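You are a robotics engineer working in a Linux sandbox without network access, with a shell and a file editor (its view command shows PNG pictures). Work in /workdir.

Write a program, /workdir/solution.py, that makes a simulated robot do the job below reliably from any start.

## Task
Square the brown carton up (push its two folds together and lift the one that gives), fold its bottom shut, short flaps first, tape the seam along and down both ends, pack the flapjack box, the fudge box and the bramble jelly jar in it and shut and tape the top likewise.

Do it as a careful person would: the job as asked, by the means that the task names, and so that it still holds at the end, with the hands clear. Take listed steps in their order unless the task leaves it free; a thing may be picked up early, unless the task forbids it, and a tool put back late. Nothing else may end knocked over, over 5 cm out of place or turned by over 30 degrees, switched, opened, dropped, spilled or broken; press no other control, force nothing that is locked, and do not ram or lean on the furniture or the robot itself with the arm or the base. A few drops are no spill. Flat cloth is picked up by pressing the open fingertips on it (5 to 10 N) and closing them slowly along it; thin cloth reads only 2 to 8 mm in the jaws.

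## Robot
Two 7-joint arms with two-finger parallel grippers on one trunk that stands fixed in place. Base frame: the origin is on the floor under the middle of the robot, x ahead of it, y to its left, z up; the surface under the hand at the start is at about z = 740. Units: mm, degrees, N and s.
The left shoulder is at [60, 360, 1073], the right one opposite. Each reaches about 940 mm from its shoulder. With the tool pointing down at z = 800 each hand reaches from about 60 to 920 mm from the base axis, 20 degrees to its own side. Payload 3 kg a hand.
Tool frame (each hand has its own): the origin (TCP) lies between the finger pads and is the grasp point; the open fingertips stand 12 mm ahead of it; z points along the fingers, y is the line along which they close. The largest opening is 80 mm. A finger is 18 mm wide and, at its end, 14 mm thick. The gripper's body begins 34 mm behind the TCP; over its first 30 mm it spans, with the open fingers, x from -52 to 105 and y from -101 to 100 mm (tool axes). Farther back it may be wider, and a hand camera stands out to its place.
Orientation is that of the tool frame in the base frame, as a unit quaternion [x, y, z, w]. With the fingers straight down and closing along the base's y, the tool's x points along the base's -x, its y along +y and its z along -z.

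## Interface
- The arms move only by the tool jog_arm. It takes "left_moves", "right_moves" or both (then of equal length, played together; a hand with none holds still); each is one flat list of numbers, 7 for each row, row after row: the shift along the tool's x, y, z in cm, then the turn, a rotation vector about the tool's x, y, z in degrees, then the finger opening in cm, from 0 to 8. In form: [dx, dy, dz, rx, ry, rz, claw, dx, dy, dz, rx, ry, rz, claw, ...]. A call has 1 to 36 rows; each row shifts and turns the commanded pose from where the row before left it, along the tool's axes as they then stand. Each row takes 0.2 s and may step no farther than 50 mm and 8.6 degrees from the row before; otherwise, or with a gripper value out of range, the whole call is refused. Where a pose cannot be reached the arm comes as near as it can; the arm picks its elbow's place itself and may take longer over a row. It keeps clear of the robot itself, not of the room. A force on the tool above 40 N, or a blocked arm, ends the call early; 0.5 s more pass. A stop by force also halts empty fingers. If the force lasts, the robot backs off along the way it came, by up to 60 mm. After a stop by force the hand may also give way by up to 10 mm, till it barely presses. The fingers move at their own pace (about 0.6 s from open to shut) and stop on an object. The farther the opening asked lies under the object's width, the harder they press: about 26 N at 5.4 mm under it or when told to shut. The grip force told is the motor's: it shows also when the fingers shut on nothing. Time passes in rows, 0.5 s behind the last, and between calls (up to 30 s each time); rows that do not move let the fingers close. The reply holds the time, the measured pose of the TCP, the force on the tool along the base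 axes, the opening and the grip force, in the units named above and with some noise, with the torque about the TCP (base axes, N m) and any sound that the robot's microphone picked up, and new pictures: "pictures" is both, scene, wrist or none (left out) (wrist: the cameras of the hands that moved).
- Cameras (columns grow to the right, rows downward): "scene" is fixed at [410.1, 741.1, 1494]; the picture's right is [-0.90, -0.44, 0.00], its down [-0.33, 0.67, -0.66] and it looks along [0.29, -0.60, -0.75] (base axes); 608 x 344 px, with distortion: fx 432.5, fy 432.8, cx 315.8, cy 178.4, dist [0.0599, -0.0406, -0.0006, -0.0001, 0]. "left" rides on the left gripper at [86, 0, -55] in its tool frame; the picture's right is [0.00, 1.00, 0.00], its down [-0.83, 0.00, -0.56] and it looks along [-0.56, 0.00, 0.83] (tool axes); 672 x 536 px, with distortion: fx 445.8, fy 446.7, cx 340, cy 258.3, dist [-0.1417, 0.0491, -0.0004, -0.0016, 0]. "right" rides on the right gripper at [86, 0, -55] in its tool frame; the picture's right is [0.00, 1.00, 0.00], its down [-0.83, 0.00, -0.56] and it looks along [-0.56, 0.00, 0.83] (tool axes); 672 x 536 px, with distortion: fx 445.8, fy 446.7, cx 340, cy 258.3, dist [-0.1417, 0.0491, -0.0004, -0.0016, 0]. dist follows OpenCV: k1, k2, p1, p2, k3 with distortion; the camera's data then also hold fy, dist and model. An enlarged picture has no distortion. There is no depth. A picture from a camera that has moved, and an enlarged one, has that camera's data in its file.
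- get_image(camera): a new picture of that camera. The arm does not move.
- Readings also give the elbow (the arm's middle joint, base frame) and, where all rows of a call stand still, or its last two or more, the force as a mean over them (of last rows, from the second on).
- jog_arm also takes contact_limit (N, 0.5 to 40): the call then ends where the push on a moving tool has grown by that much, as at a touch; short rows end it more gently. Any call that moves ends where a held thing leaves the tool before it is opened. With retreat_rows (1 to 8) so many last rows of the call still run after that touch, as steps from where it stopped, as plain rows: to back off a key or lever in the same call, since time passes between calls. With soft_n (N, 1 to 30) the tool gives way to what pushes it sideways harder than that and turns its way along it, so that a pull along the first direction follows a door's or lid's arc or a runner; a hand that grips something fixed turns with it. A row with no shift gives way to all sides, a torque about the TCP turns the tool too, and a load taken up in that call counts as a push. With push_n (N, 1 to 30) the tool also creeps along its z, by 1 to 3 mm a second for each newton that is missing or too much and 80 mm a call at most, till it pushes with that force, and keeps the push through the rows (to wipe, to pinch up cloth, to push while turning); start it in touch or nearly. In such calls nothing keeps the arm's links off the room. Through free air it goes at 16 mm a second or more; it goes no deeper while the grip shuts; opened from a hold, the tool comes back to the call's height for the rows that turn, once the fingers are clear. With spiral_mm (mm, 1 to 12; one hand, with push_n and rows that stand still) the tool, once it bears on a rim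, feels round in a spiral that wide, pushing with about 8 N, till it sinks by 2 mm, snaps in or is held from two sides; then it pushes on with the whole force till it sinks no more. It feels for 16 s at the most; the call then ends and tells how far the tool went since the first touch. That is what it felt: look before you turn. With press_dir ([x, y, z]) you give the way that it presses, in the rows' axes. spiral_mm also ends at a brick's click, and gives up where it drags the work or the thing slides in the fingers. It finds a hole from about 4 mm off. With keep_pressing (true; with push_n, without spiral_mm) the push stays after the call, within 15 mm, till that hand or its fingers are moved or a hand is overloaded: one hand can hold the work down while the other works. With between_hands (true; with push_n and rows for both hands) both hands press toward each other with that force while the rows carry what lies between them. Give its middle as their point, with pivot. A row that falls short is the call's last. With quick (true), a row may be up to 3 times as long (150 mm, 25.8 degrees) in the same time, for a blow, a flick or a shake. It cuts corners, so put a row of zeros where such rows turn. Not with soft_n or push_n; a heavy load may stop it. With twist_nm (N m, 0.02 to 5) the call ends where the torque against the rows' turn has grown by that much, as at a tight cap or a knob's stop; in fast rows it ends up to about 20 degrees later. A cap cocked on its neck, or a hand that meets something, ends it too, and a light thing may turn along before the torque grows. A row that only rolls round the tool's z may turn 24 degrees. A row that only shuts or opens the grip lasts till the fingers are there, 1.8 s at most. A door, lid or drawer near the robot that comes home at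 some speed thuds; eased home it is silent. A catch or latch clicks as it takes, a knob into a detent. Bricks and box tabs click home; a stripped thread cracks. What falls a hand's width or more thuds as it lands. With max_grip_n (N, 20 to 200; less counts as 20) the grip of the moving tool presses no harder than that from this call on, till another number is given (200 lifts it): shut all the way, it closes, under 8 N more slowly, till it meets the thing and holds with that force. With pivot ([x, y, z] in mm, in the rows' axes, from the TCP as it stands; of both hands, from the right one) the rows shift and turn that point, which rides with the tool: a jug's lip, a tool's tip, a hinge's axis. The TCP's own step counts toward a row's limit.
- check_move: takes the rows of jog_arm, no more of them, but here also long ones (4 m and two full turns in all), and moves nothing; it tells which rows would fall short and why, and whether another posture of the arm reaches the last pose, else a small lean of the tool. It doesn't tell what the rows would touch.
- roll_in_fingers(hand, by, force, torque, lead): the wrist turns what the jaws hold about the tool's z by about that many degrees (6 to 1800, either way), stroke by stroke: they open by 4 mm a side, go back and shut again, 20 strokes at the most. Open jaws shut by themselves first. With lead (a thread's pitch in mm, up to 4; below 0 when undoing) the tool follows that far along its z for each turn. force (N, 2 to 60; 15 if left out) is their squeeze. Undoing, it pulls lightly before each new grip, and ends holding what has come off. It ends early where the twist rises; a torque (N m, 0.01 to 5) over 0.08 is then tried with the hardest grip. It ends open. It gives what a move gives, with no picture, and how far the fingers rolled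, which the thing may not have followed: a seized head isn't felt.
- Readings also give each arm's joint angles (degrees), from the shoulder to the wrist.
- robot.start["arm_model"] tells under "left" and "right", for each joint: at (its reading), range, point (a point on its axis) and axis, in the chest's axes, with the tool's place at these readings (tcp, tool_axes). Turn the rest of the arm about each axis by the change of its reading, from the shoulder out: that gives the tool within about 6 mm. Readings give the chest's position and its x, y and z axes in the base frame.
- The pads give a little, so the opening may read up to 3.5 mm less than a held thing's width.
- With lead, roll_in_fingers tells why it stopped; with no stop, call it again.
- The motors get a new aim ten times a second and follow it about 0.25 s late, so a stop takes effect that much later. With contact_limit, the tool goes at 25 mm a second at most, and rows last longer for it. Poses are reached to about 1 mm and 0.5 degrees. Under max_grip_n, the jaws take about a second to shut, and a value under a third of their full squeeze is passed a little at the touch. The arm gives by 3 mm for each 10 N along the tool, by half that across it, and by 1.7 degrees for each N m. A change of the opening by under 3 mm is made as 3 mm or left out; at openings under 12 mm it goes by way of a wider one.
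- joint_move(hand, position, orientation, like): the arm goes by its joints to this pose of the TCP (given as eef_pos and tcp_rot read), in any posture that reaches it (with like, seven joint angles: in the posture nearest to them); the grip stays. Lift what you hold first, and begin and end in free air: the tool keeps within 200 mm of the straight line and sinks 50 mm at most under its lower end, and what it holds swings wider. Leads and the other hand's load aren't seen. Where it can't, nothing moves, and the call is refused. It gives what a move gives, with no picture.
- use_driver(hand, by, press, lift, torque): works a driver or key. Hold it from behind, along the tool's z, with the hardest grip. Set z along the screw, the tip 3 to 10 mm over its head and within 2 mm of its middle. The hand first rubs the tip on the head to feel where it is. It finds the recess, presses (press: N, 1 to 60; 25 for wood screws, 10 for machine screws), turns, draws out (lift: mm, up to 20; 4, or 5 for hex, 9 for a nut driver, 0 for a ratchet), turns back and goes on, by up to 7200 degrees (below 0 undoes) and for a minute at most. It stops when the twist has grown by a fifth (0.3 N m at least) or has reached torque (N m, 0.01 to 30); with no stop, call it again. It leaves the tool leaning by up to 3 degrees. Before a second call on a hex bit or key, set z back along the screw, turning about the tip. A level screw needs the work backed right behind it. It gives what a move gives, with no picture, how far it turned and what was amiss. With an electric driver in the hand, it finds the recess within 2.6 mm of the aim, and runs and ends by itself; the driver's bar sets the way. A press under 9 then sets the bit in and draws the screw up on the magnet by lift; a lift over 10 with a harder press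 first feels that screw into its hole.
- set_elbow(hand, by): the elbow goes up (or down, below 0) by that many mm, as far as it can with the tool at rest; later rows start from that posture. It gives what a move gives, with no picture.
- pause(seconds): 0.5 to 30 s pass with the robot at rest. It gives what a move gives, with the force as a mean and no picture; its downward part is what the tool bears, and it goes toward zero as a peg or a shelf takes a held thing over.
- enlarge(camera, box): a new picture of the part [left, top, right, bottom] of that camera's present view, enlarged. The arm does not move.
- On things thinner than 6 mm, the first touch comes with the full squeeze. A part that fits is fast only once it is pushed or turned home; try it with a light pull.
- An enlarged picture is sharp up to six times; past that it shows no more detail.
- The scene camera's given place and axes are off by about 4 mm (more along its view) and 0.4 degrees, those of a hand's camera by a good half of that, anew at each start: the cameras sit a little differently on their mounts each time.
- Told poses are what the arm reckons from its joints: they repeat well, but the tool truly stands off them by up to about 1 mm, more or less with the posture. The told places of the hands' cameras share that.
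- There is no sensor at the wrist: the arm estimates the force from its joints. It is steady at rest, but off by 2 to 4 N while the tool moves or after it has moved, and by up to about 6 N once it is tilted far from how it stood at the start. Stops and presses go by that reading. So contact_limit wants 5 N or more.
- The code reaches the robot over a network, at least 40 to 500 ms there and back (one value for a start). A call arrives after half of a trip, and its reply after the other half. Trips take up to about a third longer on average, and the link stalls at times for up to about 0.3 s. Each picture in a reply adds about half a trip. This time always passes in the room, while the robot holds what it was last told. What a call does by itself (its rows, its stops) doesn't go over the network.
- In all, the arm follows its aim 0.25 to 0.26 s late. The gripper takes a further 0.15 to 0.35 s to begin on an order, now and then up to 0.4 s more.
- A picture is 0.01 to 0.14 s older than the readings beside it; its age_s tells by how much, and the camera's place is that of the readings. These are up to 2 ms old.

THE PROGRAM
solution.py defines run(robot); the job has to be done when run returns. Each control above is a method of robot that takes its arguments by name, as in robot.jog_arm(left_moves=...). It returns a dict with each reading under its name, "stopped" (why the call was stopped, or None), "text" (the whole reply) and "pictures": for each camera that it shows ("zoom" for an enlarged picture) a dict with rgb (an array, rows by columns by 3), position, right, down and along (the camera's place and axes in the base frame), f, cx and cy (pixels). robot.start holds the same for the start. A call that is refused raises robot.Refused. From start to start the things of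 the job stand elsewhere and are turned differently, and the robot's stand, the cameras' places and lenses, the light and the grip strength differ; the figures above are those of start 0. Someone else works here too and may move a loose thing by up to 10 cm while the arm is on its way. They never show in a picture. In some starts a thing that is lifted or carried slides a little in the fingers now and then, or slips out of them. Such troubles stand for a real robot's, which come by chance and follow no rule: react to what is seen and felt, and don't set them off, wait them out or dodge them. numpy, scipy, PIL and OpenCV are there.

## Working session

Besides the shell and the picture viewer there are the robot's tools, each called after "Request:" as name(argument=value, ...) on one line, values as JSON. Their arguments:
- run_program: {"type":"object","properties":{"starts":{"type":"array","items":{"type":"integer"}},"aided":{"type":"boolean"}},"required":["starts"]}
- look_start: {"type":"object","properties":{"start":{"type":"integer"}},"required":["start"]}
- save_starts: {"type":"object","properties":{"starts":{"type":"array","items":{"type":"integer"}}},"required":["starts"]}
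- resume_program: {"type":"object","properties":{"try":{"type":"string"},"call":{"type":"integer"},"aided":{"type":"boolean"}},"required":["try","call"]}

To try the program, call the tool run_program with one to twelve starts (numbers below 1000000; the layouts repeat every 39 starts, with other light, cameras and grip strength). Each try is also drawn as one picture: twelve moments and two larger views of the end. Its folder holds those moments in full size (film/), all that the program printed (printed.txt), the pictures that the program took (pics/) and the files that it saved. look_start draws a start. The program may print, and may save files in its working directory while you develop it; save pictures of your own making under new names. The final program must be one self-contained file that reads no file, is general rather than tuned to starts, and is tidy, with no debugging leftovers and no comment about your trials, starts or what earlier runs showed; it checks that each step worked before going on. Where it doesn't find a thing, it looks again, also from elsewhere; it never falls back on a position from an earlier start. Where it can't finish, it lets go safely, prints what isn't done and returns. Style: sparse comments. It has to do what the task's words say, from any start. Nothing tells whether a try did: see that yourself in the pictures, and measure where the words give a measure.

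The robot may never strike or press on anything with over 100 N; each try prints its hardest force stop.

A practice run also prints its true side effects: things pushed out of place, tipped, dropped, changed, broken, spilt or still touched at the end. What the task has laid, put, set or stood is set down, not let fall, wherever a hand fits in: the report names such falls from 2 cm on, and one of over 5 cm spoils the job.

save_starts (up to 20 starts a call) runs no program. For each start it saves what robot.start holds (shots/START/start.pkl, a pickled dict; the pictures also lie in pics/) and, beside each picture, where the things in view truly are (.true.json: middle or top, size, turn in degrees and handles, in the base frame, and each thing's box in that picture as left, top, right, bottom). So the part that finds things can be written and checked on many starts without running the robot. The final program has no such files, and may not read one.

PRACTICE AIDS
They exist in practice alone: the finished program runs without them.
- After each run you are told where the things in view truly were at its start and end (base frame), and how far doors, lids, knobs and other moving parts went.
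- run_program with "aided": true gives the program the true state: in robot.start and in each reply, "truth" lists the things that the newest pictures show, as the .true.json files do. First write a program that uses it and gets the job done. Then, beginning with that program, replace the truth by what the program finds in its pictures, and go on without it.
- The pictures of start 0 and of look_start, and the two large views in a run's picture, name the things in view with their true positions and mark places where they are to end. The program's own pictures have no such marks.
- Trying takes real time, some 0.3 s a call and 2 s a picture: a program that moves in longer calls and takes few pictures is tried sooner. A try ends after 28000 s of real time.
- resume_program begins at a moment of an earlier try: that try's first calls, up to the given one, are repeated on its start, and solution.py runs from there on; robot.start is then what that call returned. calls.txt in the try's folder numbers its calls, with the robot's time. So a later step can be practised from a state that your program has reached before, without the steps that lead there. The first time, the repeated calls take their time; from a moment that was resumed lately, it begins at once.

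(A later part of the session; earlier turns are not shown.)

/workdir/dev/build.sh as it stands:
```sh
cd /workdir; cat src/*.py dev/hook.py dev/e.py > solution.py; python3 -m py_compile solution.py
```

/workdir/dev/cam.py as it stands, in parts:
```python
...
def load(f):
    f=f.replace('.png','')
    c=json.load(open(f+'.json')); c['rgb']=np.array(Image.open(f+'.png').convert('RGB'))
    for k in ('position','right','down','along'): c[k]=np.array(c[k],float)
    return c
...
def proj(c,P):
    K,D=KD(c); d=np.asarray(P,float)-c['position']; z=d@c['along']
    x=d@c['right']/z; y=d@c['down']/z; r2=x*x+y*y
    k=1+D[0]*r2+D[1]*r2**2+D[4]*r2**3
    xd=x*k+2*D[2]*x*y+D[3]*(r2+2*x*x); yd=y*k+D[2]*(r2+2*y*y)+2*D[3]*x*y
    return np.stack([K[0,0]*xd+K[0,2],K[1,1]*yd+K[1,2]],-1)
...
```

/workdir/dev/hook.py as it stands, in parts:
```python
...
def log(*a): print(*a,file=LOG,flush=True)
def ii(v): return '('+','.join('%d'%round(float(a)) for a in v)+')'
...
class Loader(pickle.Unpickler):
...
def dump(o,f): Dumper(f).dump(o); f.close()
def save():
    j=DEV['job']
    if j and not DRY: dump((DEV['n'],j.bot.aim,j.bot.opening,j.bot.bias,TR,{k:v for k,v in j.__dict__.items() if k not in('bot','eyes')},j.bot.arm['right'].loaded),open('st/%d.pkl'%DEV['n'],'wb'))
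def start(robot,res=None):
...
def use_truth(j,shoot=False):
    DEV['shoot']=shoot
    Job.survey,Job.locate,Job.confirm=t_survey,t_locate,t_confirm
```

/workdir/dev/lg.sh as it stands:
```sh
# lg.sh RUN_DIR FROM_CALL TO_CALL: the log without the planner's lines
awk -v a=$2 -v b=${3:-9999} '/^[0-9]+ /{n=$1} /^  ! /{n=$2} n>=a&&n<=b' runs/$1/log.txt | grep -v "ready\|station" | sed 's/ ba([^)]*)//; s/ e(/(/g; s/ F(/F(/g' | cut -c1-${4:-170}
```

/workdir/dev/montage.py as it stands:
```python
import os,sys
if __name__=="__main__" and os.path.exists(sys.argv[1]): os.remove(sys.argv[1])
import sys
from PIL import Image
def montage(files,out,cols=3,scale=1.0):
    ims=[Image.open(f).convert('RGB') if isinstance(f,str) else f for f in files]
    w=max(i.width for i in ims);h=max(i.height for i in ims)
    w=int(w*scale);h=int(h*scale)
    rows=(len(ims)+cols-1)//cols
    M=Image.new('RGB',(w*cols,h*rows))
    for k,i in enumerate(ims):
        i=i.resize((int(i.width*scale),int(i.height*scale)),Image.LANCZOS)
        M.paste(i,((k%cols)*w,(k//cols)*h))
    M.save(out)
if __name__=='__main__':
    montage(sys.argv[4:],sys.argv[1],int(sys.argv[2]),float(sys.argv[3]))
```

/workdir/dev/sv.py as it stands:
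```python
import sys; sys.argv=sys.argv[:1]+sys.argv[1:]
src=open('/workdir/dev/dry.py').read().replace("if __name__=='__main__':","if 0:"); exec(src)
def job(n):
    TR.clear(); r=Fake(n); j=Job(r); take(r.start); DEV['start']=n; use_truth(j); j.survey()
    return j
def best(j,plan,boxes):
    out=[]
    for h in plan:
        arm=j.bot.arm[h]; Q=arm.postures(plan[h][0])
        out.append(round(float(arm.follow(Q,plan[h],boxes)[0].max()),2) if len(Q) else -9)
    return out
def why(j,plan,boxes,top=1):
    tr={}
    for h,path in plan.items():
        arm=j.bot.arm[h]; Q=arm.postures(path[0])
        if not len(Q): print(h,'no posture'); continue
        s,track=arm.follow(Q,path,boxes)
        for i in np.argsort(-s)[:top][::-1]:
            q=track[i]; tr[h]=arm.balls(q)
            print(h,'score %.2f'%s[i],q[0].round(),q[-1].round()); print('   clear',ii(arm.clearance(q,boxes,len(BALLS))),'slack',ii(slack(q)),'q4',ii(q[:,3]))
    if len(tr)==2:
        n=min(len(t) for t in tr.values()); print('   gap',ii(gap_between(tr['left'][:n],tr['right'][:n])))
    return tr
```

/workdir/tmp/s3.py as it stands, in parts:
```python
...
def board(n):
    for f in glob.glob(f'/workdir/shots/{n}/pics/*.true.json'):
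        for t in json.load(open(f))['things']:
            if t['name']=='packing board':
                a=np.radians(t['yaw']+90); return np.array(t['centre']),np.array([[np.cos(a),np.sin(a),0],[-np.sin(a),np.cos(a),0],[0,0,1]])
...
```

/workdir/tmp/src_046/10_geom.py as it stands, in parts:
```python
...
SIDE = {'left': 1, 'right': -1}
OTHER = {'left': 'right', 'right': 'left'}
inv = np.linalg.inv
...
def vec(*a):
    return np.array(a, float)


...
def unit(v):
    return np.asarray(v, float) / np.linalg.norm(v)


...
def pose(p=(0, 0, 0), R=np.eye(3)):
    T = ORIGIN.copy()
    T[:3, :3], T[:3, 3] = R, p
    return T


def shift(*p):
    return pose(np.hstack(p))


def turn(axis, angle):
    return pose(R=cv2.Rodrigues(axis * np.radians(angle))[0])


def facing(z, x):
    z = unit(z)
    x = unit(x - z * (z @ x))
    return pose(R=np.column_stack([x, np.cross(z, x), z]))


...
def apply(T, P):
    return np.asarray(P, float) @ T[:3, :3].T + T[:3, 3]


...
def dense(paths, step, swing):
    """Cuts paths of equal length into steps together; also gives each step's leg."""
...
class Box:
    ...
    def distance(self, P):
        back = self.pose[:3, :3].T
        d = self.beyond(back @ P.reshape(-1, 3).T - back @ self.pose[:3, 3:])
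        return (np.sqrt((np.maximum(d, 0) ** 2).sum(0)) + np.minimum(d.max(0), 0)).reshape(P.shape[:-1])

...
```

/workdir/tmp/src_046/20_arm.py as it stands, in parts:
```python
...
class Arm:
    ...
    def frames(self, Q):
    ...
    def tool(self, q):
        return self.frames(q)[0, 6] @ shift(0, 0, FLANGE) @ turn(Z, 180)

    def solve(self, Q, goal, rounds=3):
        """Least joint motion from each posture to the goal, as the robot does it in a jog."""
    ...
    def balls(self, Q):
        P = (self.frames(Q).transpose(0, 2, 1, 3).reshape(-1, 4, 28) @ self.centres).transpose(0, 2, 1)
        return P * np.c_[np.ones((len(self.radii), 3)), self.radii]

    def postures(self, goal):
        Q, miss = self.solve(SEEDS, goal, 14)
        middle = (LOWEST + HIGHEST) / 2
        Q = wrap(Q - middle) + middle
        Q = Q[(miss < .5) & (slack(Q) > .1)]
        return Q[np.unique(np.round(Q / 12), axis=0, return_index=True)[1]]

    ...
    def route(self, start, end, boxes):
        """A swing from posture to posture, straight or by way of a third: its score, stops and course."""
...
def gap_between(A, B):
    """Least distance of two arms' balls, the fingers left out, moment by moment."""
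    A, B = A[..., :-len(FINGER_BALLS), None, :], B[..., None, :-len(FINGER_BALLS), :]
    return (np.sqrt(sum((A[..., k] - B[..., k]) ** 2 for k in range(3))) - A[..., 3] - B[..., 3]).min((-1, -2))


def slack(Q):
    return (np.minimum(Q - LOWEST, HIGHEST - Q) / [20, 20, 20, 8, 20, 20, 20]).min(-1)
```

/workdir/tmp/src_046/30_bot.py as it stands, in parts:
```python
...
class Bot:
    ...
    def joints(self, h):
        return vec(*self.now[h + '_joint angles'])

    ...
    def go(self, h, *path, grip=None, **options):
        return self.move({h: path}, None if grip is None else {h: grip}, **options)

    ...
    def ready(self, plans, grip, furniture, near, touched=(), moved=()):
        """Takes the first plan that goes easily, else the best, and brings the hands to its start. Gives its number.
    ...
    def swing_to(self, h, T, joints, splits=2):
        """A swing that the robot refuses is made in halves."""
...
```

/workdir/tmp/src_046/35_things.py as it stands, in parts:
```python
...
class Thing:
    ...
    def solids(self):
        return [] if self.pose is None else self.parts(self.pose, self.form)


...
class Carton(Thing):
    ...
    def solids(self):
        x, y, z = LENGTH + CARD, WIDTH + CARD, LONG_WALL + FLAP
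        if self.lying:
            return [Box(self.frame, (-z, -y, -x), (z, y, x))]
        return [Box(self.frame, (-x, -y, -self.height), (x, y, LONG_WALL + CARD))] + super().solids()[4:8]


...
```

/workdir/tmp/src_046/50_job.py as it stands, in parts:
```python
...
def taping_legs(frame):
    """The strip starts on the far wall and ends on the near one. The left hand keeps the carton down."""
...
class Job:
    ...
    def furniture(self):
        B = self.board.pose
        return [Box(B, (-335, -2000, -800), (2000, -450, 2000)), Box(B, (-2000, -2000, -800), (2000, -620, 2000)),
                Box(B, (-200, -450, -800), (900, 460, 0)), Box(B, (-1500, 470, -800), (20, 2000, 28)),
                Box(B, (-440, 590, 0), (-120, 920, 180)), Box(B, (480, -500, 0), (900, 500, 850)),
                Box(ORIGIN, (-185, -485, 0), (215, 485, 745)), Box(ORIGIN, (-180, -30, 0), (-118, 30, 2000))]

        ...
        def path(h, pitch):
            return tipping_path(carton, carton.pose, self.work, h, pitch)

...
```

```bash
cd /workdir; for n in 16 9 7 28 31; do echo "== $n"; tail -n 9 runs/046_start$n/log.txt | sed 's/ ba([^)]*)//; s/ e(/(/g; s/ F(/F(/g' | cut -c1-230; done
```

```text
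== 16
    ready 0 [1.0] [('l',)]
    ready 0 [0.79] [('r',)]
    ready 0 [1.0] [('l',)]
    ready 0 [1.0] [('r', '(10,34,18,68,-18,84,-63)')]
    refused it found no way there; nothing moved
    refused it found no way there; nothing moved
    refused it found no way there; nothing moved
  File "solution.py", line 754, in ready   File "solution.py", line 412, in ready   File "solution.py", line 433, in swing_to   File "solution.py", line 432, in swing_to   File "solution.py", line 430, in swing_to <run_path>.Troub
end call 10 real 25 s
== 9
    ready 0 [1.0] [('l',)]
    ready 0 [0.79] [('r',)]
    ready 0 [1.0] [('l',)]
    ready 0 [0.95] [('r', '(-114,-37,122,80,22,81,-81)')]
    refused it found no way there; nothing moved
    refused it found no way there; nothing moved
    refused it found no way there; nothing moved
  File "solution.py", line 754, in ready   File "solution.py", line 412, in ready   File "solution.py", line 433, in swing_to   File "solution.py", line 433, in swing_to   File "solution.py", line 430, in swing_to <run_path>.Troub
end call 11 real 27 s
== 7
98 230s near l(2,0,5)F(2,1,-1) r(-2,0,-1)F(-6,2,0) | br(0,85,131) 163.0 90 bbf=90 fbf=90 ftf=1 lbf=90 lw=88 rbf=90 rw=88
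  ! 99 jog_arm  {'heard': 'rip'}
99 232s down l(2,0,5)F(2,1,-1) r(-1,0,-1)F(-6,1,1) | br(0,85,131) 163.0 90 bbf=90 fbf=90 ftf=1 lbf=90 lw=88 rbf=90 rw=88
  ! 100 jog_arm  {'heard': 'snap'}
100 235s cut l(1,0,5)F(0,2,0) r(0,0,0)F(-1,1,-1) | br(0,85,131) 163.0 90 bbf=90 fbf=90 ftf=1 lbf=90 lw=88 rbf=90 rw=88
    ready 0 [1.0] [('r', '(36,-2,-32,122,-2,76,0)')]
  ! 109 jog_arm stopped in row 4 (right hand): the arm was blocked; the commanded pose is now the measured one {'the right forearm leant on something, up to 36 N': ''}
  File "solution.py", line 1005, in close   File "solution.py", line 986, in return_gun   File "solution.py", line 348, in go   File "solution.py", line 344, in move   File "solution.py", line 439, in check <run_path>.Trouble: a m
end call 109 real 657 s
== 28
212 472s placed l(-1,1,0)F(5,-2,-1) r(0,-1,1)F(-1,2,0) | br(-11,88,52) -18.0 90 bbf=90 btf=-59 fbf=90 ftf=-59 lbf=90 lw=90 rbf=90 rw=90
    ready 0 [0.33] [('l',), ('r',)]
218 488s short l(0,1,2)F(2,1,6) r(1,-1,4)F(2,1,5) | br(-11,88,52) -18.0 90 bbf=90 btf=-59 fbf=90 ftf=-59 lbf=90 ltf=110 lw=90 rbf=90 rtf=106 rw=90
220 496s rest l(0,0,-1)F(6,-2,2) r(0,-1,1)F(0,1,0) | br(-11,88,52) -18.0 90 bbf=90 btf=-59 fbf=90 ftf=-59 lbf=90 ltf=63 lw=90 rbf=90 rtf=62 rw=90
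    ready 0 [1.0] [('r',), ('l', '(34,10,-7,126,2,45,-83)')]
225 510s pinned l(0,-1,2)F(7,-3,6) r(0,-1,1)F(-2,2,-1) | br(-11,88,52) -18.0 90 bbf=90 btf=-59 fbf=90 ftf=-59 lbf=90 ltf=105 lw=90 rbf=90 rtf=105 rw=90
  ! 226 jog_arm stopped in row 4 (right hand): the arm was blocked (forearm on something outside); the commanded pose is now t {'the right forearm leant on something, up to 43 N': ''}
  File "solution.py", line 1002, in close   File "solution.py", line 955, in fold_long_flaps   File "solution.py", line 348, in go   File "solution.py", line 344, in move   File "solution.py", line 439, in check <run_path>.Trouble
end call 226 real 1153 s
== 31
  ! 124 jog_arm  {'heard': 'rip'}
124 307s over l(0,0,6)F(0,1,-6) r(1,0,2)F(4,3,3) | br(-182,78,131) -175.0 90 bbf=89 fbf=90 ftf=1 lbf=90 lw=90 rbf=90 rw=89
125 310s begin l(-2,0,5)F(-2,-1,-9) r(2,1,5)F(3,2,14) | br(-189,73,131) -174.0 90 bbf=90 fbf=90 ftf=1 lbf=90 lw=89 rbf=90 rw=89
  ! 126 jog_arm  {'heard': 'rip'}
  ! 128 jog_arm  {'heard': 'rip, rip, rip, rip'}
128 323s along l(-1,0,5)F(-3,1,-3) r(1,0,2)F(2,3,7) | br(-190,72,131) -174.0 90 bbf=90 btf=1 fbf=90 lbf=90 lw=89 rbf=90 rw=89
  ! 129 jog_arm stopped in row 18 (right hand): the force on the tool passed its limit at 44 N (the readings are from after th {'the right upper arm leant on something, up to 39 N': '', 'heard': 'snap'}
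  File "solution.py", line 1004, in close   File "solution.py", line 994, in tape   File "solution.py", line 348, in go   File "solution.py", line 344, in move   File "solution.py", line 439, in check <run_path>.Trouble: a move wa
end call 129 real 764 s
```

```bash
cd /workdir && sh dev/lg.sh 046_start0 0 300 150 | grep -v "^    squaring"
```

```text
14 21s lift l(1,9,-2)F(1,18,0) r(0,-9,-2)F(0,-19,0) | br(1,100,17) -89.0 3 lw=2 rw=2
15 27s open l(1,0,7)F(2,4,14) r(0,0,0)F(0,-2,2) | br(-35,99,118) -87.0 84 lw=89 rw=89
17 34s over l(0,0,1)F(1,1,5) r(-1,0,0)F(0,-1,-1) | br(-37,17,90) 91.0 132 lw=132 rw=132
    locate carton off (-2,12,0) 0.3
23 58s squared l(-1,1,0)F(2,0,3) r(-1,0,-1)F(1,-1,0) | br(-37,104,118) -89.0 85 lw=86 rw=86
29 69s squeezed l(0,6,1)F(-1,12,2) r(0,-6,0)F(-1,-10,2) | br(-36,104,118) -88.0 90 lw=90 rw=90
30 75s turned l(1,7,1)F(3,11,1) r(0,-5,-1)F(-4,-11,-2) | br(-11,89,140) 163.0 90 lw=92 rw=92
36 87s tipped l(-1,0,1)F(-3,2,0) r(1,-1,0)F(1,2,1) | br(-11,88,131) 163.0 90 lw=91 rw=91
48 106s spread l(-1,1,1)F(-3,1,0) r(0,0,0)F(2,2,1) | br(-12,88,131) 163.0 90 bbf=-60 fbf=-59 lw=91 rw=91
54 121s short l(-1,1,4)F(-6,1,8) r(1,-1,5)F(0,0,8) | br(-11,89,131) 164.0 90 bbf=-60 fbf=-59 lbf=109 lw=90 rbf=109 rw=90
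56 128s rest l(-1,1,1)F(-2,1,0) r(-1,-1,0)F(-1,4,0) | br(-11,89,131) 164.0 90 bbf=-60 fbf=-59 lbf=63 lw=90 rbf=63 rw=90
61 140s pinned l(0,0,1)F(-2,0,5) r(0,-1,1)F(0,2,1) | br(-12,89,131) 164.0 90 bbf=-60 fbf=-59 lbf=107 lw=90 rbf=106 rw=90
63 147s long l(0,-1,1)F(-5,-1,4) r(0,0,3)F(2,4,6) | br(-13,88,131) 164.0 90 bbf=90 fbf=-59 lbf=107 lw=90 rbf=106 rw=90
67 157s long l(0,-3,3)F(-2,-1,9) r(0,0,3)F(0,4,7) | br(-12,88,131) 164.0 90 bbf=90 fbf=90 lbf=90 lw=90 rbf=90 rw=90
73 168s rest l(1,1,1)F(-3,2,-1) r(0,-1,1)F(1,3,1) | br(-12,88,131) 164.0 90 bbf=45 fbf=44 lbf=87 lw=90 rbf=87 rw=90
82 181s gun 21.9 25.8 l(1,1,1)F(-4,1,-1) r(0,0,0)F(2,2,-4) | br(-12,88,131) 164.0 90 bbf=44 fbf=44 lbf=87 lw=90 rbf=87 rw=90
88 192s hold l(0,1,5)F(-1,2,11) r(-1,0,0)F(-1,-1,-5) | br(-12,88,131) 164.0 90 bbf=90 btf=1 fbf=90 ftf=1 lbf=90 lw=90 rbf=90 rw=90
  ! 90 jog_arm  {'heard': 'rip'}
90 196s far l(0,0,5)F(-1,1,0) r(1,-1,0)F(6,-2,2) | br(-13,88,131) 164.0 90 bbf=90 btf=1 fbf=90 lbf=90 lw=90 rbf=90 rw=90
  ! 91 jog_arm  {'heard': 'rip'}
91 198s up l(0,0,5)F(-2,1,0) r(0,-2,1)F(6,-2,1) | br(-13,88,131) 164.0 90 bbf=90 btf=1 fbf=90 lbf=90 lw=90 rbf=90 rw=90
92 202s over l(0,0,5)F(-1,0,0) r(1,0,1)F(2,0,2) | br(-13,88,131) 164.0 90 bbf=90 btf=1 fbf=90 lbf=90 lw=90 rbf=90 rw=90
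  ! 93 jog_arm  {'heard': 'rip, rip'}
93 205s begin l(0,0,5)F(-1,1,-1) r(0,0,3)F(1,0,8) | br(-13,88,131) 164.0 90 bbf=90 btf=1 fbf=90 lbf=90 lw=90 rbf=90 rw=90
  ! 96 jog_arm  {'heard': 'rip, rip, rip, rip'}
96 217s along l(-1,0,4)F(-2,1,1) r(0,0,2)F(2,0,9) | br(-13,88,131) 164.0 90 bbf=90 btf=1 fbf=90 lbf=90 lw=90 rbf=90 rw=90
  ! 98 jog_arm  {'heard': 'rip'}
98 224s near l(1,1,5)F(2,0,-1) r(-3,0,0)F(-6,2,1) | br(-12,88,131) 164.0 90 bbf=90 fbf=90 lbf=90 lw=90 rbf=90 rw=90
  ! 99 jog_arm  {'heard': 'rip'}
99 225s down l(1,1,5)F(2,-1,-1) r(-3,-1,-1)F(-4,2,1) | br(-11,88,131) 165.0 90 bbf=90 fbf=90 lbf=90 lw=90 rbf=90 rw=90
  ! 100 jog_arm  {'heard': 'snap'}
100 229s cut l(0,1,5)F(1,0,0) r(0,-1,-1)F(0,1,0) | br(-12,88,131) 165.0 90 bbf=90 fbf=90 lbf=90 lw=90 rbf=90 rw=90
109 246s gun back l(1,0,1)F(0,1,-10) r(0,0,0)F(2,2,5) | br(-12,88,131) 165.0 90 bbf=90 fbf=90 lbf=90 lw=90 rbf=90 rw=90
119 262s squeezed l(2,6,1)F(4,12,0) r(-2,-5,0)F(-5,-13,1) | br(-12,88,131) 165.0 90 bbf=90 fbf=90 ftf=1 lbf=90 lw=90 rbf=90 rw=90
120 268s turned l(2,7,0)F(4,9,0) r(-2,-4,0)F(-4,-10,-1) | br(-9,89,127) -15.0 90 bbf=90 fbf=90 ftf=1 lbf=90 lw=90 rbf=90 rw=90
126 280s tipped l(0,0,1)F(-3,-1,-2) r(0,0,0)F(0,2,0) | br(-8,87,119) -108.0 90 bbf=90 fbf=90 ftf=1 lbf=90 lw=90 rbf=90 rw=90
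132 291s squeezed l(2,6,1)F(3,11,-2) r(-2,-5,0)F(-2,-10,3) | br(-7,88,119) -109.0 90 bbf=90 fbf=90 ftf=1 lbf=90 lw=90 rbf=90 rw=90
133 297s turned l(2,7,2)F(4,9,-1) r(-2,-4,-1)F(-4,-9,-1) | br(-9,89,63) -17.0 90 bbf=90 fbf=90 ftf=1 lbf=90 lw=90 rbf=90 rw=90
139 309s tipped l(0,2,1)F(-4,0,-3) r(0,0,0)F(2,2,1) | br(-10,87,52) -16.0 90 bbf=90 fbf=90 ftf=1 lbf=90 lw=90 rbf=90 rw=90
151 328s spread l(0,2,2)F(-4,-1,-4) r(0,-1,0)F(2,2,1) | br(-11,87,52) -16.0 90 bbf=90 btf=-59 fbf=90 ftf=-57 lbf=90 lw=90 rbf=90 rw=90
160 345s flapjack box 49.9 l(1,0,4)F(-3,-1,-6) r(0,0,0)F(1,2,0) | br(-11,87,52) -16.0 90 bbf=90 btf=-59 fbf=90 ftf=-57 lbf=90 lw=90 rbf=90 rw=90
163 351s down l(-1,2,2)F(-4,-1,-7) r(0,0,0)F(2,2,0) | br(-11,87,52) -16.0 90 bbf=90 btf=-59 fbf=90 ftf=-57 lbf=90 lw=90 rbf=90 rw=90
166 355s placed l(-1,1,2)F(-5,0,-7) r(0,-1,0)F(2,2,1) | br(-11,87,52) -16.0 90 bbf=90 btf=-59 fbf=90 ftf=-57 lbf=90 lw=90 rbf=90 rw=90
175 371s fudge box 47.8 l(-1,0,-1)F(-4,1,-6) r(0,0,0)F(2,1,0) | br(-11,87,52) -16.0 90 bbf=90 btf=-59 fbf=90 ftf=-57 lbf=90 lw=90 rbf=90 rw=90
178 377s down l(0,0,-1)F(-5,-1,-5) r(0,0,0)F(1,1,0) | br(-11,87,52) -16.0 90 bbf=90 btf=-59 fbf=90 ftf=-57 lbf=90 lw=90 rbf=90 rw=90
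181 382s placed l(0,1,0)F(-5,-1,-7) r(0,-1,0)F(1,2,1) | br(-11,87,52) -16.0 90 bbf=90 btf=-59 fbf=90 ftf=-57 lbf=90 lw=90 rbf=90 rw=90
190 394s bramble jelly jar 50.1 l(-1,1,0)F(-4,0,-7) r(0,0,0)F(3,2,0) | br(-11,87,52) -16.0 90 bbf=90 btf=-59 fbf=90 ftf=-57 lbf=90 lw=90 rbf=90 rw=90
193 400s down l(0,0,1)F(-5,0,-3) r(0,0,0)F(2,1,0) | br(-11,87,52) -16.0 90 bbf=90 btf=-59 fbf=90 ftf=-58 lbf=90 lw=90 rbf=90 rw=90
196 404s placed l(-1,0,0)F(-4,-1,-4) r(0,0,0)F(0,1,0) | br(-11,87,52) -16.0 90 bbf=90 btf=-59 fbf=90 ftf=-57 lbf=90 lw=90 rbf=90 rw=90
202 419s short l(0,1,2)F(-6,0,5) r(2,-1,5)F(5,1,6) | br(-11,87,52) -16.0 90 bbf=90 btf=-59 fbf=90 ftf=-57 lbf=90 ltf=108 lw=90 rbf=90 rtf=106 rw=90
204 426s rest l(0,1,0)F(-2,0,-3) r(0,0,0)F(1,1,-1) | br(-11,88,52) -16.0 90 bbf=90 btf=-58 fbf=90 ftf=-57 lbf=90 ltf=62 lw=90 rbf=90 rtf=61 rw=90
209 438s pinned l(1,0,2)F(-4,-1,3) r(0,-1,0)F(1,3,0) | br(-11,88,52) -16.0 90 bbf=90 btf=-58 fbf=90 ftf=-57 lbf=90 ltf=103 lw=90 rbf=90 rtf=104 rw=90
211 445s long l(1,0,2)F(-3,0,2) r(0,0,3)F(1,4,6) | br(-11,88,52) -16.0 90 bbf=90 btf=88 fbf=90 ftf=-57 lbf=90 ltf=104 lw=90 rbf=90 rtf=104 rw=90
215 455s long l(0,-2,3)F(-2,-2,6) r(0,-1,3)F(0,3,4) | br(-11,87,52) -16.0 90 bbf=90 btf=88 fbf=90 ftf=88 lbf=90 ltf=90 lw=90 rbf=90 rtf=90 rw=90
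221 464s rest l(1,0,1)F(-3,0,-3) r(1,-1,0)F(2,2,1) | br(-11,88,52) -16.0 90 bbf=90 btf=44 fbf=90 ftf=43 lbf=90 ltf=87 lw=90 rbf=90 rtf=87 rw=90
230 478s gun 21.9 26.3 l(1,0,0)F(-3,0,-3) r(0,0,0)F(2,3,-5) | br(-11,88,52) -16.0 90 bbf=90 btf=44 fbf=90 ftf=42 lbf=90 ltf=86 lw=90 rbf=90 rtf=87 rw=
236 489s hold l(1,0,5)F(-3,-2,9) r(-1,0,0)F(1,0,-5) | br(-11,88,52) -16.0 90 bbf=90 btf=88 fbf=90 ftf=88 lbf=90 ltf=90 lw=90 rbf=90 rtf=90 rw=90
  ! 238 jog_arm  {'heard': 'rip'}
238 493s far l(1,0,4)F(-1,0,-1) r(1,-1,0)F(7,-2,-1) | br(-12,88,52) -16.0 90 bbf=90 btf=88 fbf=90 ftf=88 lbf=90 ltf=90 lw=90 rbf=90 rtf=90 rw=90
  ! 239 jog_arm  {'heard': 'rip'}
239 495s up l(1,0,4)F(-3,0,0) r(0,-2,0)F(5,0,-3) | br(-12,88,52) -16.0 90 bbf=90 btf=89 fbf=90 ftf=89 lbf=90 ltf=90 lw=90 rbf=90 rtf=90 rw=90
240 500s over l(1,0,3)F(-2,0,-2) r(0,0,0)F(2,0,0) | br(-12,88,52) -16.0 90 bbf=90 btf=90 fbf=90 ftf=90 lbf=90 ltf=90 lw=90 rbf=90 rtf=90 rw=90
  ! 241 jog_arm  {'heard': 'rip, rip'}
241 503s begin l(1,0,3)F(-2,0,-3) r(0,0,1)F(0,0,5) | br(-12,88,52) -16.0 90 bbf=90 btf=90 fbf=90 ftf=90 lbf=90 ltf=90 lw=90 rbf=90 rtf=90 rw=90
  ! 244 jog_arm  {'heard': 'rip, rip, rip, rip'}
244 514s along l(0,-1,3)F(-1,-1,0) r(-1,-1,0)F(0,0,5) | br(-11,88,52) -16.0 90 bbf=90 btf=90 fbf=90 ftf=90 lbf=90 ltf=90 lw=90 rbf=90 rtf=90 rw=90
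  ! 246 jog_arm  {'heard': 'rip'}
246 521s near l(1,-1,3)F(1,-1,-1) r(-4,0,-1)F(-6,1,0) | br(-11,87,52) -16.0 90 bbf=90 btf=90 fbf=90 ftf=90 lbf=90 ltf=90 lw=90 rbf=90 rtf=90 rw=90
  ! 247 jog_arm  {'heard': 'rip, snap, rip'}
247 522s down l(1,-1,3)F(1,-1,-1) r(-3,0,-1)F(-4,1,-2) | br(-10,87,52) -16.0 90 bbf=90 btf=90 fbf=90 ftf=90 lbf=90 ltf=90 lw=90 rbf=90 rtf=90 rw=90
248 526s cut l(1,-1,3)F(1,-1,-1) r(-1,0,-1)F(1,-1,-2) | br(-10,88,52) -16.0 90 bbf=90 btf=90 fbf=90 ftf=90 lbf=90 ltf=90 lw=90 rbf=90 rtf=90 rw=90
  ! 251 jog_arm  {'heard': 'snap'}
257 543s gun back l(0,0,0)F(0,0,-11) r(1,1,0)F(1,3,3) | br(-10,88,52) -16.0 90 bbf=90 btf=90 fbf=90 ftf=90 lbf=90 ltf=90 lw=90 rbf=90 rtf=90 rw=90
end call 263 real 1421 s
```

View /workdir/runs/046_start0/film.png

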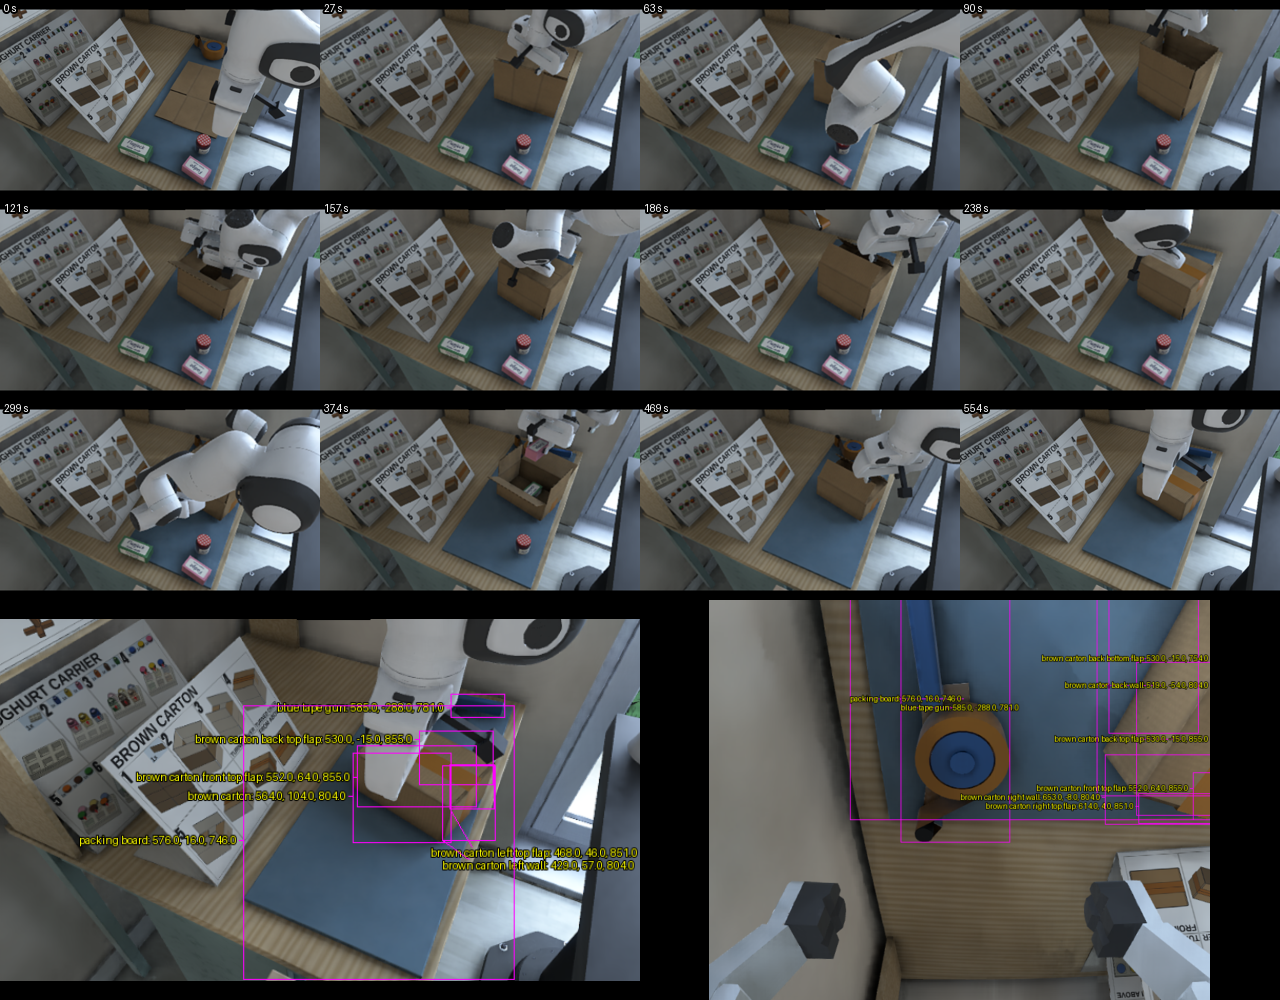

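```bash
cd /workdir && tail -n 6 runs/046_start16/calls.txt | cut -c1-330; tail -n 5 runs/046_start9/calls.txt | cut -c1-330; grep -h "leant" runs/046_start*/log.txt | cut -c1-60; ls runs/046_start*/ev | wc -l; du -sh runs; df -h /workdir | tail -1
```

```text
2 2.8 s get_image
3 6.6 s jog_arm
4 6.8 s get_image
5 8.9 s jog_arm
6 9.2 s get_image
7 11.4 s joint_move
4 6.3 s get_image
5 8.1 s jog_arm
6 8.2 s get_image
7 10.7 s joint_move
8 12.4 s joint_move
  ! 226 jog_arm stopped in row 4 (right hand): the arm was b
  ! 129 jog_arm stopped in row 18 (right hand): the force on
  ! 109 jog_arm stopped in row 4 (right hand): the arm was b
112
606M	runs
/dev/vda        252G  2.2G   80G   3% /
```

```bash
cd /workdir && tail -n 7 runs/046_start7/calls.txt; ls runs/046_start28/ev runs/046_start31/ev runs/046_start7/ev | tr '\n' ' '; cat > tmp/s4.py <<'E'
import sys; sys.argv=sys.argv[:1]
exec(open('/workdir/dev/sv.py').read())
def st(run,n): return Loader(open('/workdir/runs/%s/st/%d.pkl'%(run,n),'rb')).load()
def show(j,h,q):
    arm=j.bot.arm[h]; P=arm.balls(q)[0]; Bi=inv(j.board.pose); Pb=apply(Bi,P[:,:3])
    print(' q',ii(q),'elbow',ii(apply(Bi,arm.frames(q)[0,3,:3,3])))
    for k,b in enumerate(j.furniture()+j.solids(*j.about)):
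        d=b.distance(P[:,:3].copy())-P[:,3]; i=np.argsort(d)[:3]
        if d[i[0]]<60: print('   box',k,[(int(a),round(d[a]),ii(Pb[a])) for a in i])
def trace(j,h,q,A,B):
    for T in dense({0:[A,B]},30,8)[0][0]: q=j.bot.arm[h].solve(q,T)[0][0]
    return q
for run,n,last in (('046_start28',28,226),('046_start7',7,109),('046_start31',31,129)):
    j=job(n); print(run,ii(j.board.pose[:3,3]))
    if n==7: q=vec(36,-2,-32,122,-2,76,0); first=106
    else:
        f=sorted(glob.glob('/workdir/runs/%s/ev/*.pkl'%run))[-1]; e=pickle.load(open(f,'rb')); q=e['shots'][-1]['q']['right']; first=int(f[-7:-4])
    T=j.bot.arm['right'].tool(q)
    for k in range(first,last+1):
        A=st(run,k)[1]['right']
        if k==last and n==31:
            F=st(run,k)[5]['carton'].frame
            for B in taping_legs(F)['round'][1]: q=trace(j,'right',q,T,B); T=B; show(j,'right',q)
        q=trace(j,'right',q,T,A); T=A
        if k>=last-1: print(k,ii(apply(inv(j.board.pose),A[:3,3]))); show(j,'right',q)
E
python3 tmp/s4.py
```

```text
103 240.3 s jog_arm
104 244.7 s joint_move
105 246.6 s jog_arm
106 248.0 s jog_arm
107 249.1 s jog_arm
108 250.2 s pause
109 251.5 s jog_arm
runs/046_start28/ev: 004.pkl 008.pkl 011.pkl 019.pkl 023.pkl 034.pkl 038.pkl 047.pkl 051.pkl 059.pkl 063.pkl 071.pkl 084.pkl 086.pkl 089.pkl 097.pkl 125.pkl 129.pkl 138.pkl 142.pkl 151.pkl 155.pkl 163.pkl 165.pkl 168.pkl 184.pkl 187.pkl 199.pkl 202.pkl 216.pkl 224.pkl  runs/046_start31/ev: 004.pkl 008.pkl 011.pkl 019.pkl 024.pkl 036.pkl 040.pkl 047.pkl 051.pkl 061.pkl 065.pkl 073.pkl 077.pkl 085.pkl 099.pkl 101.pkl 104.pkl 112.pkl 114.pkl 118.pkl  runs/046_start7/ev: 004.pkl 008.pkl 012.pkl 023.pkl 027.pkl 036.pkl 040.pkl 048.pkl 052.pkl 060.pkl 073.pkl 075.pkl 078.pkl 086.pkl 046_start28 (572,49,752)
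225 (-95,-170,235)
 q (-57,-32,85,132,29,61,-64) elbow (-529,-231,594)
226 (-94,-171,181)
 q (-66,-31,96,134,32,54,-64) elbow (-508,-218,586)
046_start7 (570,-7,752)
108 (-39,-324,34)
 q (31,28,-26,130,18,42,-14) elbow (-307,-274,565)
   box 0 [(26, 27, '(-17,-402,86)'), (27, 28, '(-8,-401,119)'), (22, 41, '(2,-383,157)')]
   box 2 [(38, 22, '(-42,-279,37)'), (36, 22, '(-34,-369,37)'), (37, 22, '(-38,-324,37)')]
109 (-39,-323,86)
 q (34,20,-29,131,13,47,-11) elbow (-340,-288,592)
   box 0 [(26, 28, '(-17,-401,138)'), (27, 29, '(-8,-400,171)'), (22, 43, '(1,-381,209)')]
046_start31 (535,-428,752)
128 (-227,-111,371)
 q (-81,-14,39,152,52,139,-5) elbow (-367,-235,643)
 q (-79,-18,32,159,34,137,-40) elbow (-386,-233,643)
 q (-78,-11,29,165,23,119,-70) elbow (-352,-261,645)
129 (-282,-187,307)
 q (-78,-12,31,160,30,130,-48) elbow (-357,-254,645)
```

```bash
cd /workdir && ls runs/046_start28/film runs/046_start28/pics | tr '\n' ' ' | cut -c1-600; python3 dev/montage.py tmp/m.png 3 0.9 $(for n in 28 7 31; do ls runs/046_start$n/film/*.png | tail -1; done) shots/2/pics/000_scene.png shots/3/pics/000_scene.png shots/13/pics/000_scene.png; python3 - <<'E'
import json
for n in range(39):
    c=json.load(open(f'/workdir/shots/{n}/pics/000_scene.json')); 
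    if c['along'][2]>-.62: print(n,[round(x) for x in c['position']],[round(x,2) for x in c['along']])
E
```

```text
runs/046_start28/film: 00_0s.png 01_42s.png 02_66s.png 03_100s.png 04_124s.png 05_162s.png 06_194s.png 07_244s.png 08_286s.png 09_360s.png 10_422s.png 11_513s.png  runs/046_start28/pics: 000_left.json 000_left.png 000_right.json 000_right.png 000_scene.json 000_scene.png 002_left.json 002_left.png 005_right.json 005_right.png 007_left.json 007_left.png 009_right.json 009_right.png 012_left.json 012_left.png 013_right.json 013_right.png 020_left.json 020_left.png 023_right.json 023_right.png 027_left.json 027_left.png 028_right.json 028_right.png 041_left.json 041_left.png 043_right.json 043_ri
7 [471, 888, 1360] [0.09, -0.81, -0.58]
12 [-92, 1316, 1817] [0.41, -0.69, -0.6]
17 [425, 803, 1329] [0.38, -0.76, -0.53]
20 [309, 1074, 1536] [0.33, -0.76, -0.56]
23 [844, 661, 1595] [-0.19, -0.79, -0.58]
24 [207, 1047, 1579] [0.36, -0.73, -0.58]
25 [135, 1072, 1494] [0.36, -0.75, -0.55]
28 [-415, 1570, 2097] [0.47, -0.67, -0.58]
29 [-104, 1350, 1742] [0.44, -0.71, -0.56]
32 [282, 1405, 1816] [0.28, -0.77, -0.57]
33 [182, 1073, 1577] [0.35, -0.72, -0.6]
```

View /workdir/tmp/m.png

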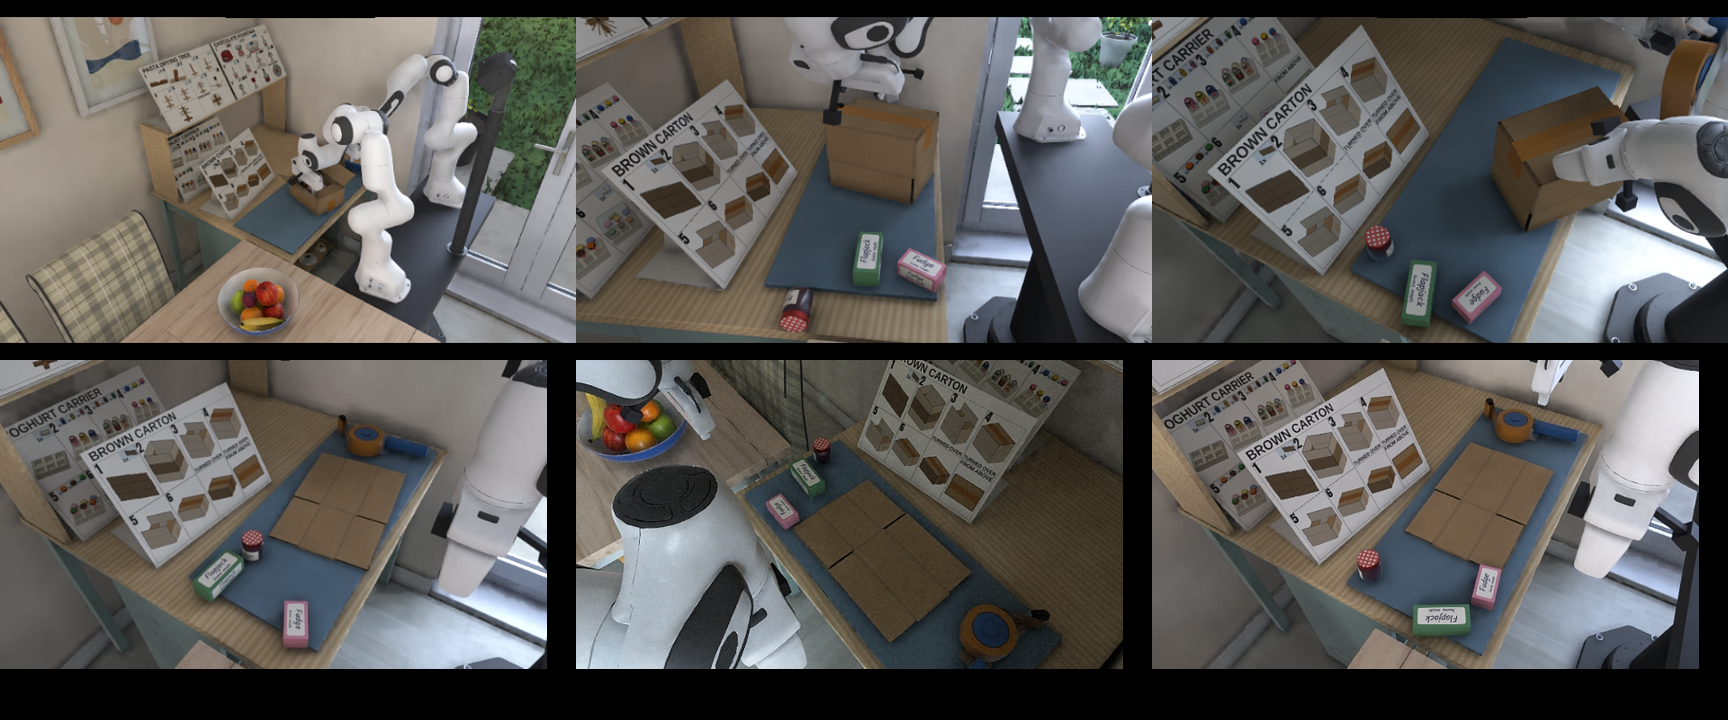

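```bash
cd /workdir && cat > tmp/s5.py <<'E'
import sys; sys.argv=sys.argv[:1]
exec(open('/workdir/dev/sv.py').read())
sys.path.insert(0,'/workdir/dev'); import cam
from PIL import Image
c=cam.load('/workdir/shots/28/pics/000_scene'); j=job(28)
im=np.array(Image.open('/workdir/runs/046_start28/film/11_513s.png').convert('RGB')); print(im.shape)
H=round(344*640/608); o=(im.shape[0]-H)//2
im=cv2.resize(im[o:o+H],(608*4,344*4),interpolation=cv2.INTER_CUBIC)
for q,col in ((vec(-66,-31,96,134,32,54,-64),(255,0,0)),):
    for P in j.bot.arm['right'].balls(q)[0]:
        uv=cam.proj(c,P[:3])*4; cv2.circle(im,tuple(int(x) for x in uv),int(4*c['f']*P[3]/((P[:3]-c['position'])@c['along'])),col,1)
Image.fromarray(im[0:1000,1100:2432]).save('/workdir/tmp/m.png')
for n in (216,224):
    e=pickle.load(open('/workdir/runs/046_start28/ev/%d.pkl'%n,'rb')); print(n,[ii(s['q']['right']) for s in e['shots']])
E
python3 tmp/s5.py; tail -n 8 runs/046_start28/calls.txt
```

```text
(400, 640, 3)
216 ['(-104,-56,108,89,77,77,86)', '(-104,-56,108,89,77,77,86)']
224 ['(-57,-32,85,132,29,61,-64)', '(-57,-32,85,132,29,61,-64)']
217 492.6 s pause
218 495.8 s jog_arm
219 501.3 s jog_arm
220 506.8 s joint_move
221 507.0 s get_image
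222 507.4 s get_image
223 509.9 s jog_arm
224 512.7 s jog_arm
```

View /workdir/tmp/m.png

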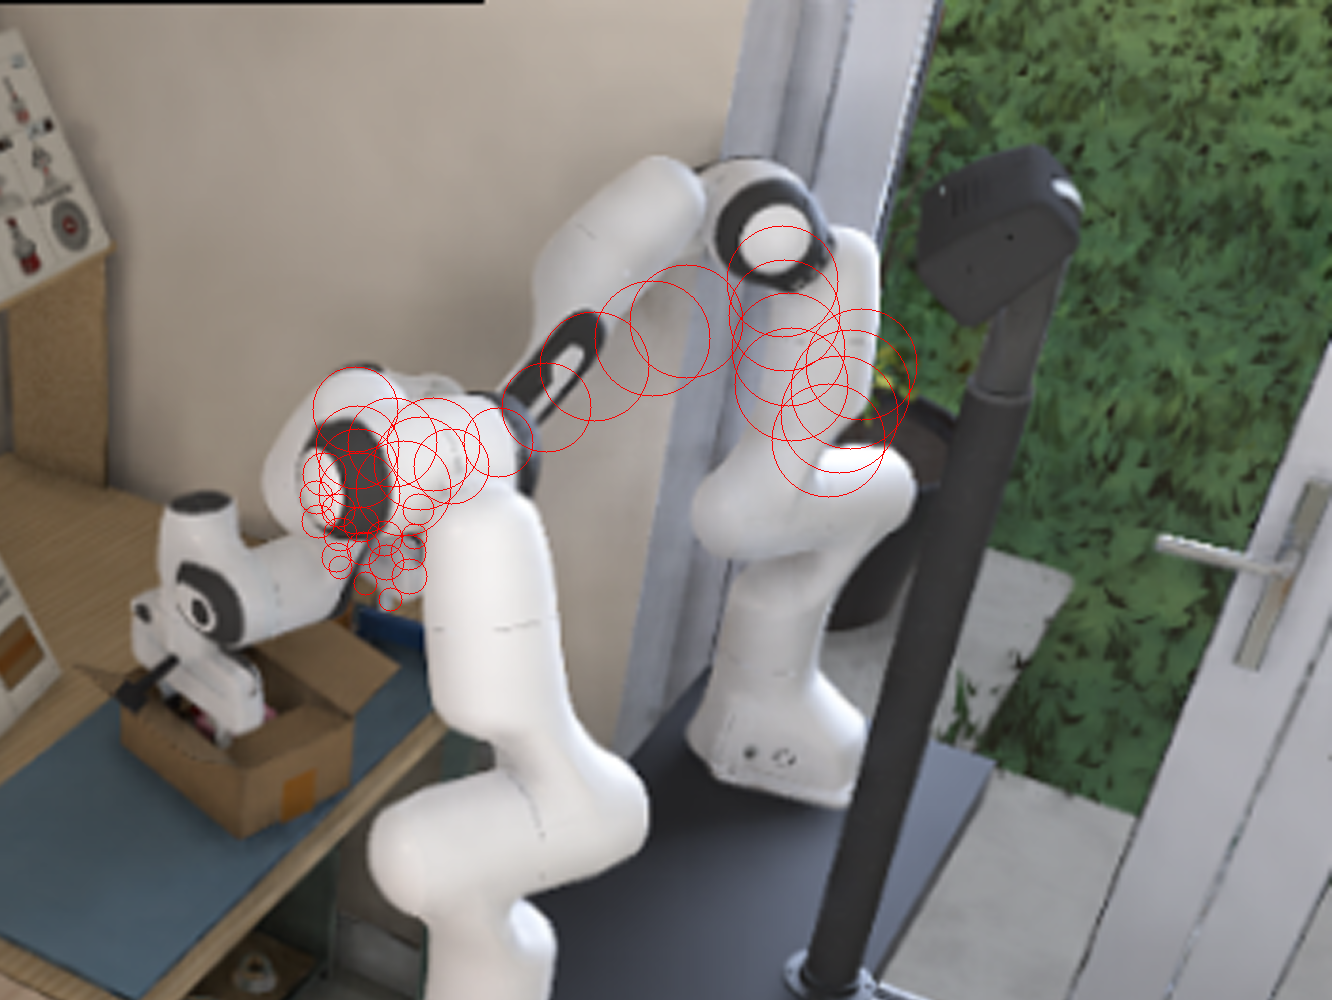

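```bash
cd /workdir && cat > dev/e.py <<'E'
def experiment(robot):
    j=start(robot); use_truth(j); j.survey(); b=j.bot; rng=np.random.default_rng(DEV['start']); D=[]
    boxes=j.furniture()+j.solids()
    h='right' if DEV['start']!=8 else 'left'; arm=b.arm[h]
    b.ready([{OTHER[h]:[shift(330,-SIDE[h]*370,1150)@facing(-Z,-X)]}],{},j.furniture(),[])
    def jog(T,tag,step):
        q0=b.joints(h); A=b.aim[h]; t0=b.now['time']
        try: b.go(h,T,step=step)
        except Trouble as e: log(e)
        q=q0
        for P in dense({0:[A,T]},step,8)[0][0]: q=arm.solve(q,P)[0][0]
        D.append((h,q0,A,T,b.joints(h),q,b.joints(OTHER[h]),b.now['time']-t0)); log(tag,ii(q0),'dev',ii(b.joints(h)-q),'%.1f'%(b.now['time']-t0))
    for k in range(26):
        if k==0 and h=='right': q=vec(-57,-32,85,132,29,61,-64); T=arm.tool(q)
        else:
            while True:
                T=shift(rng.uniform(330,600),SIDE[h]*rng.uniform(0,250),rng.uniform(1000,1150))@turn(Z,rng.uniform(-180,180))@turn(Y,rng.uniform(0,70))@turn(Z,rng.uniform(-180,180))@facing(-Z,X)
                Q=arm.postures(T)
                if not len(Q): continue
                q=Q[rng.integers(len(Q))]
                if slack(q)>.5 and arm.route(b.joints(h),q,boxes)[0]>.9 and len(arm.route(b.joints(h),q,boxes)[1])==1 and gap_between(arm.balls(np.linspace(b.joints(h),q,10)),arm.balls(b.joints(OTHER[h]))).min()>60: break
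        q0=b.joints(h)
        try: b.swing_to(h,T,q,0)
        except Trouble as e: log('fail',ii(q0),ii(q)); D.append((h,q0,q,None)); continue
        D.append((h,q0,q,b.joints(h)))
        if np.abs(b.joints(h)-q).max()>3: log('swing dev',ii(b.joints(h)-q))
        jog(shift(0,0,-54)@T,'down',15); jog(shift(rng.normal(size=3)*40)@b.aim[h]@turn(unit(rng.normal(size=3)),15),'rand',30)
    pickle.dump(D,open('D.pkl','wb'))
E
sh dev/build.sh
```

```text
(no output)
```

Request:
run_program(starts=[16,17,8], aided=true)

```text
start 16: the simulator could not run this start; take another

start 17: the simulator could not run this start; take another

start 8: the simulator could not run this start; take another
```

```bash
cd /workdir; ls runs | tail -4; ls runs/047* ; tail -5 runs/047_start16/log.txt; free -m; ps aux --sort=-%cpu | head -5 | cut -c1-200
```

```text
046_start9
047_start16
047_start17
047_start8
runs/047_start16:
log.txt
pics
printed.txt
solution.py
st

runs/047_start17:
log.txt
pics
printed.txt
solution.py
st

runs/047_start8:
log.txt
pics
printed.txt
solution.py
st
    ready 0 [1.0] [('l',)]
down (-57,-33,85,132,30,61,-65) dev (0,0,0,0,0,0,0) 1.7
rand (-65,-33,96,134,34,54,-66) dev (0,0,0,0,0,0,0) 1.2
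               total        used        free      shared  buff/cache   available
Mem:            3984         265        3779          13         125        3719
Swap:              0           0           0
USER       PID %CPU %MEM    VSZ   RSS TTY      STAT START   TIME COMMAND
root         1  0.2  0.3  66256 13488 ?        S<Ll Dec27   2:26 /process_api --firecracker-init --addr 0.0.0.0:2024 --max-ws-buffer-size 32768 --block-local-connections --log-vsock-port 5002 --contro
root      8801  0.0  0.0      0     0 ?        I    02:50   0:00 [kdamond.0]
root        15  0.0  0.0      0     0 ?        I    Dec27   0:11 [rcu_preempt]
```

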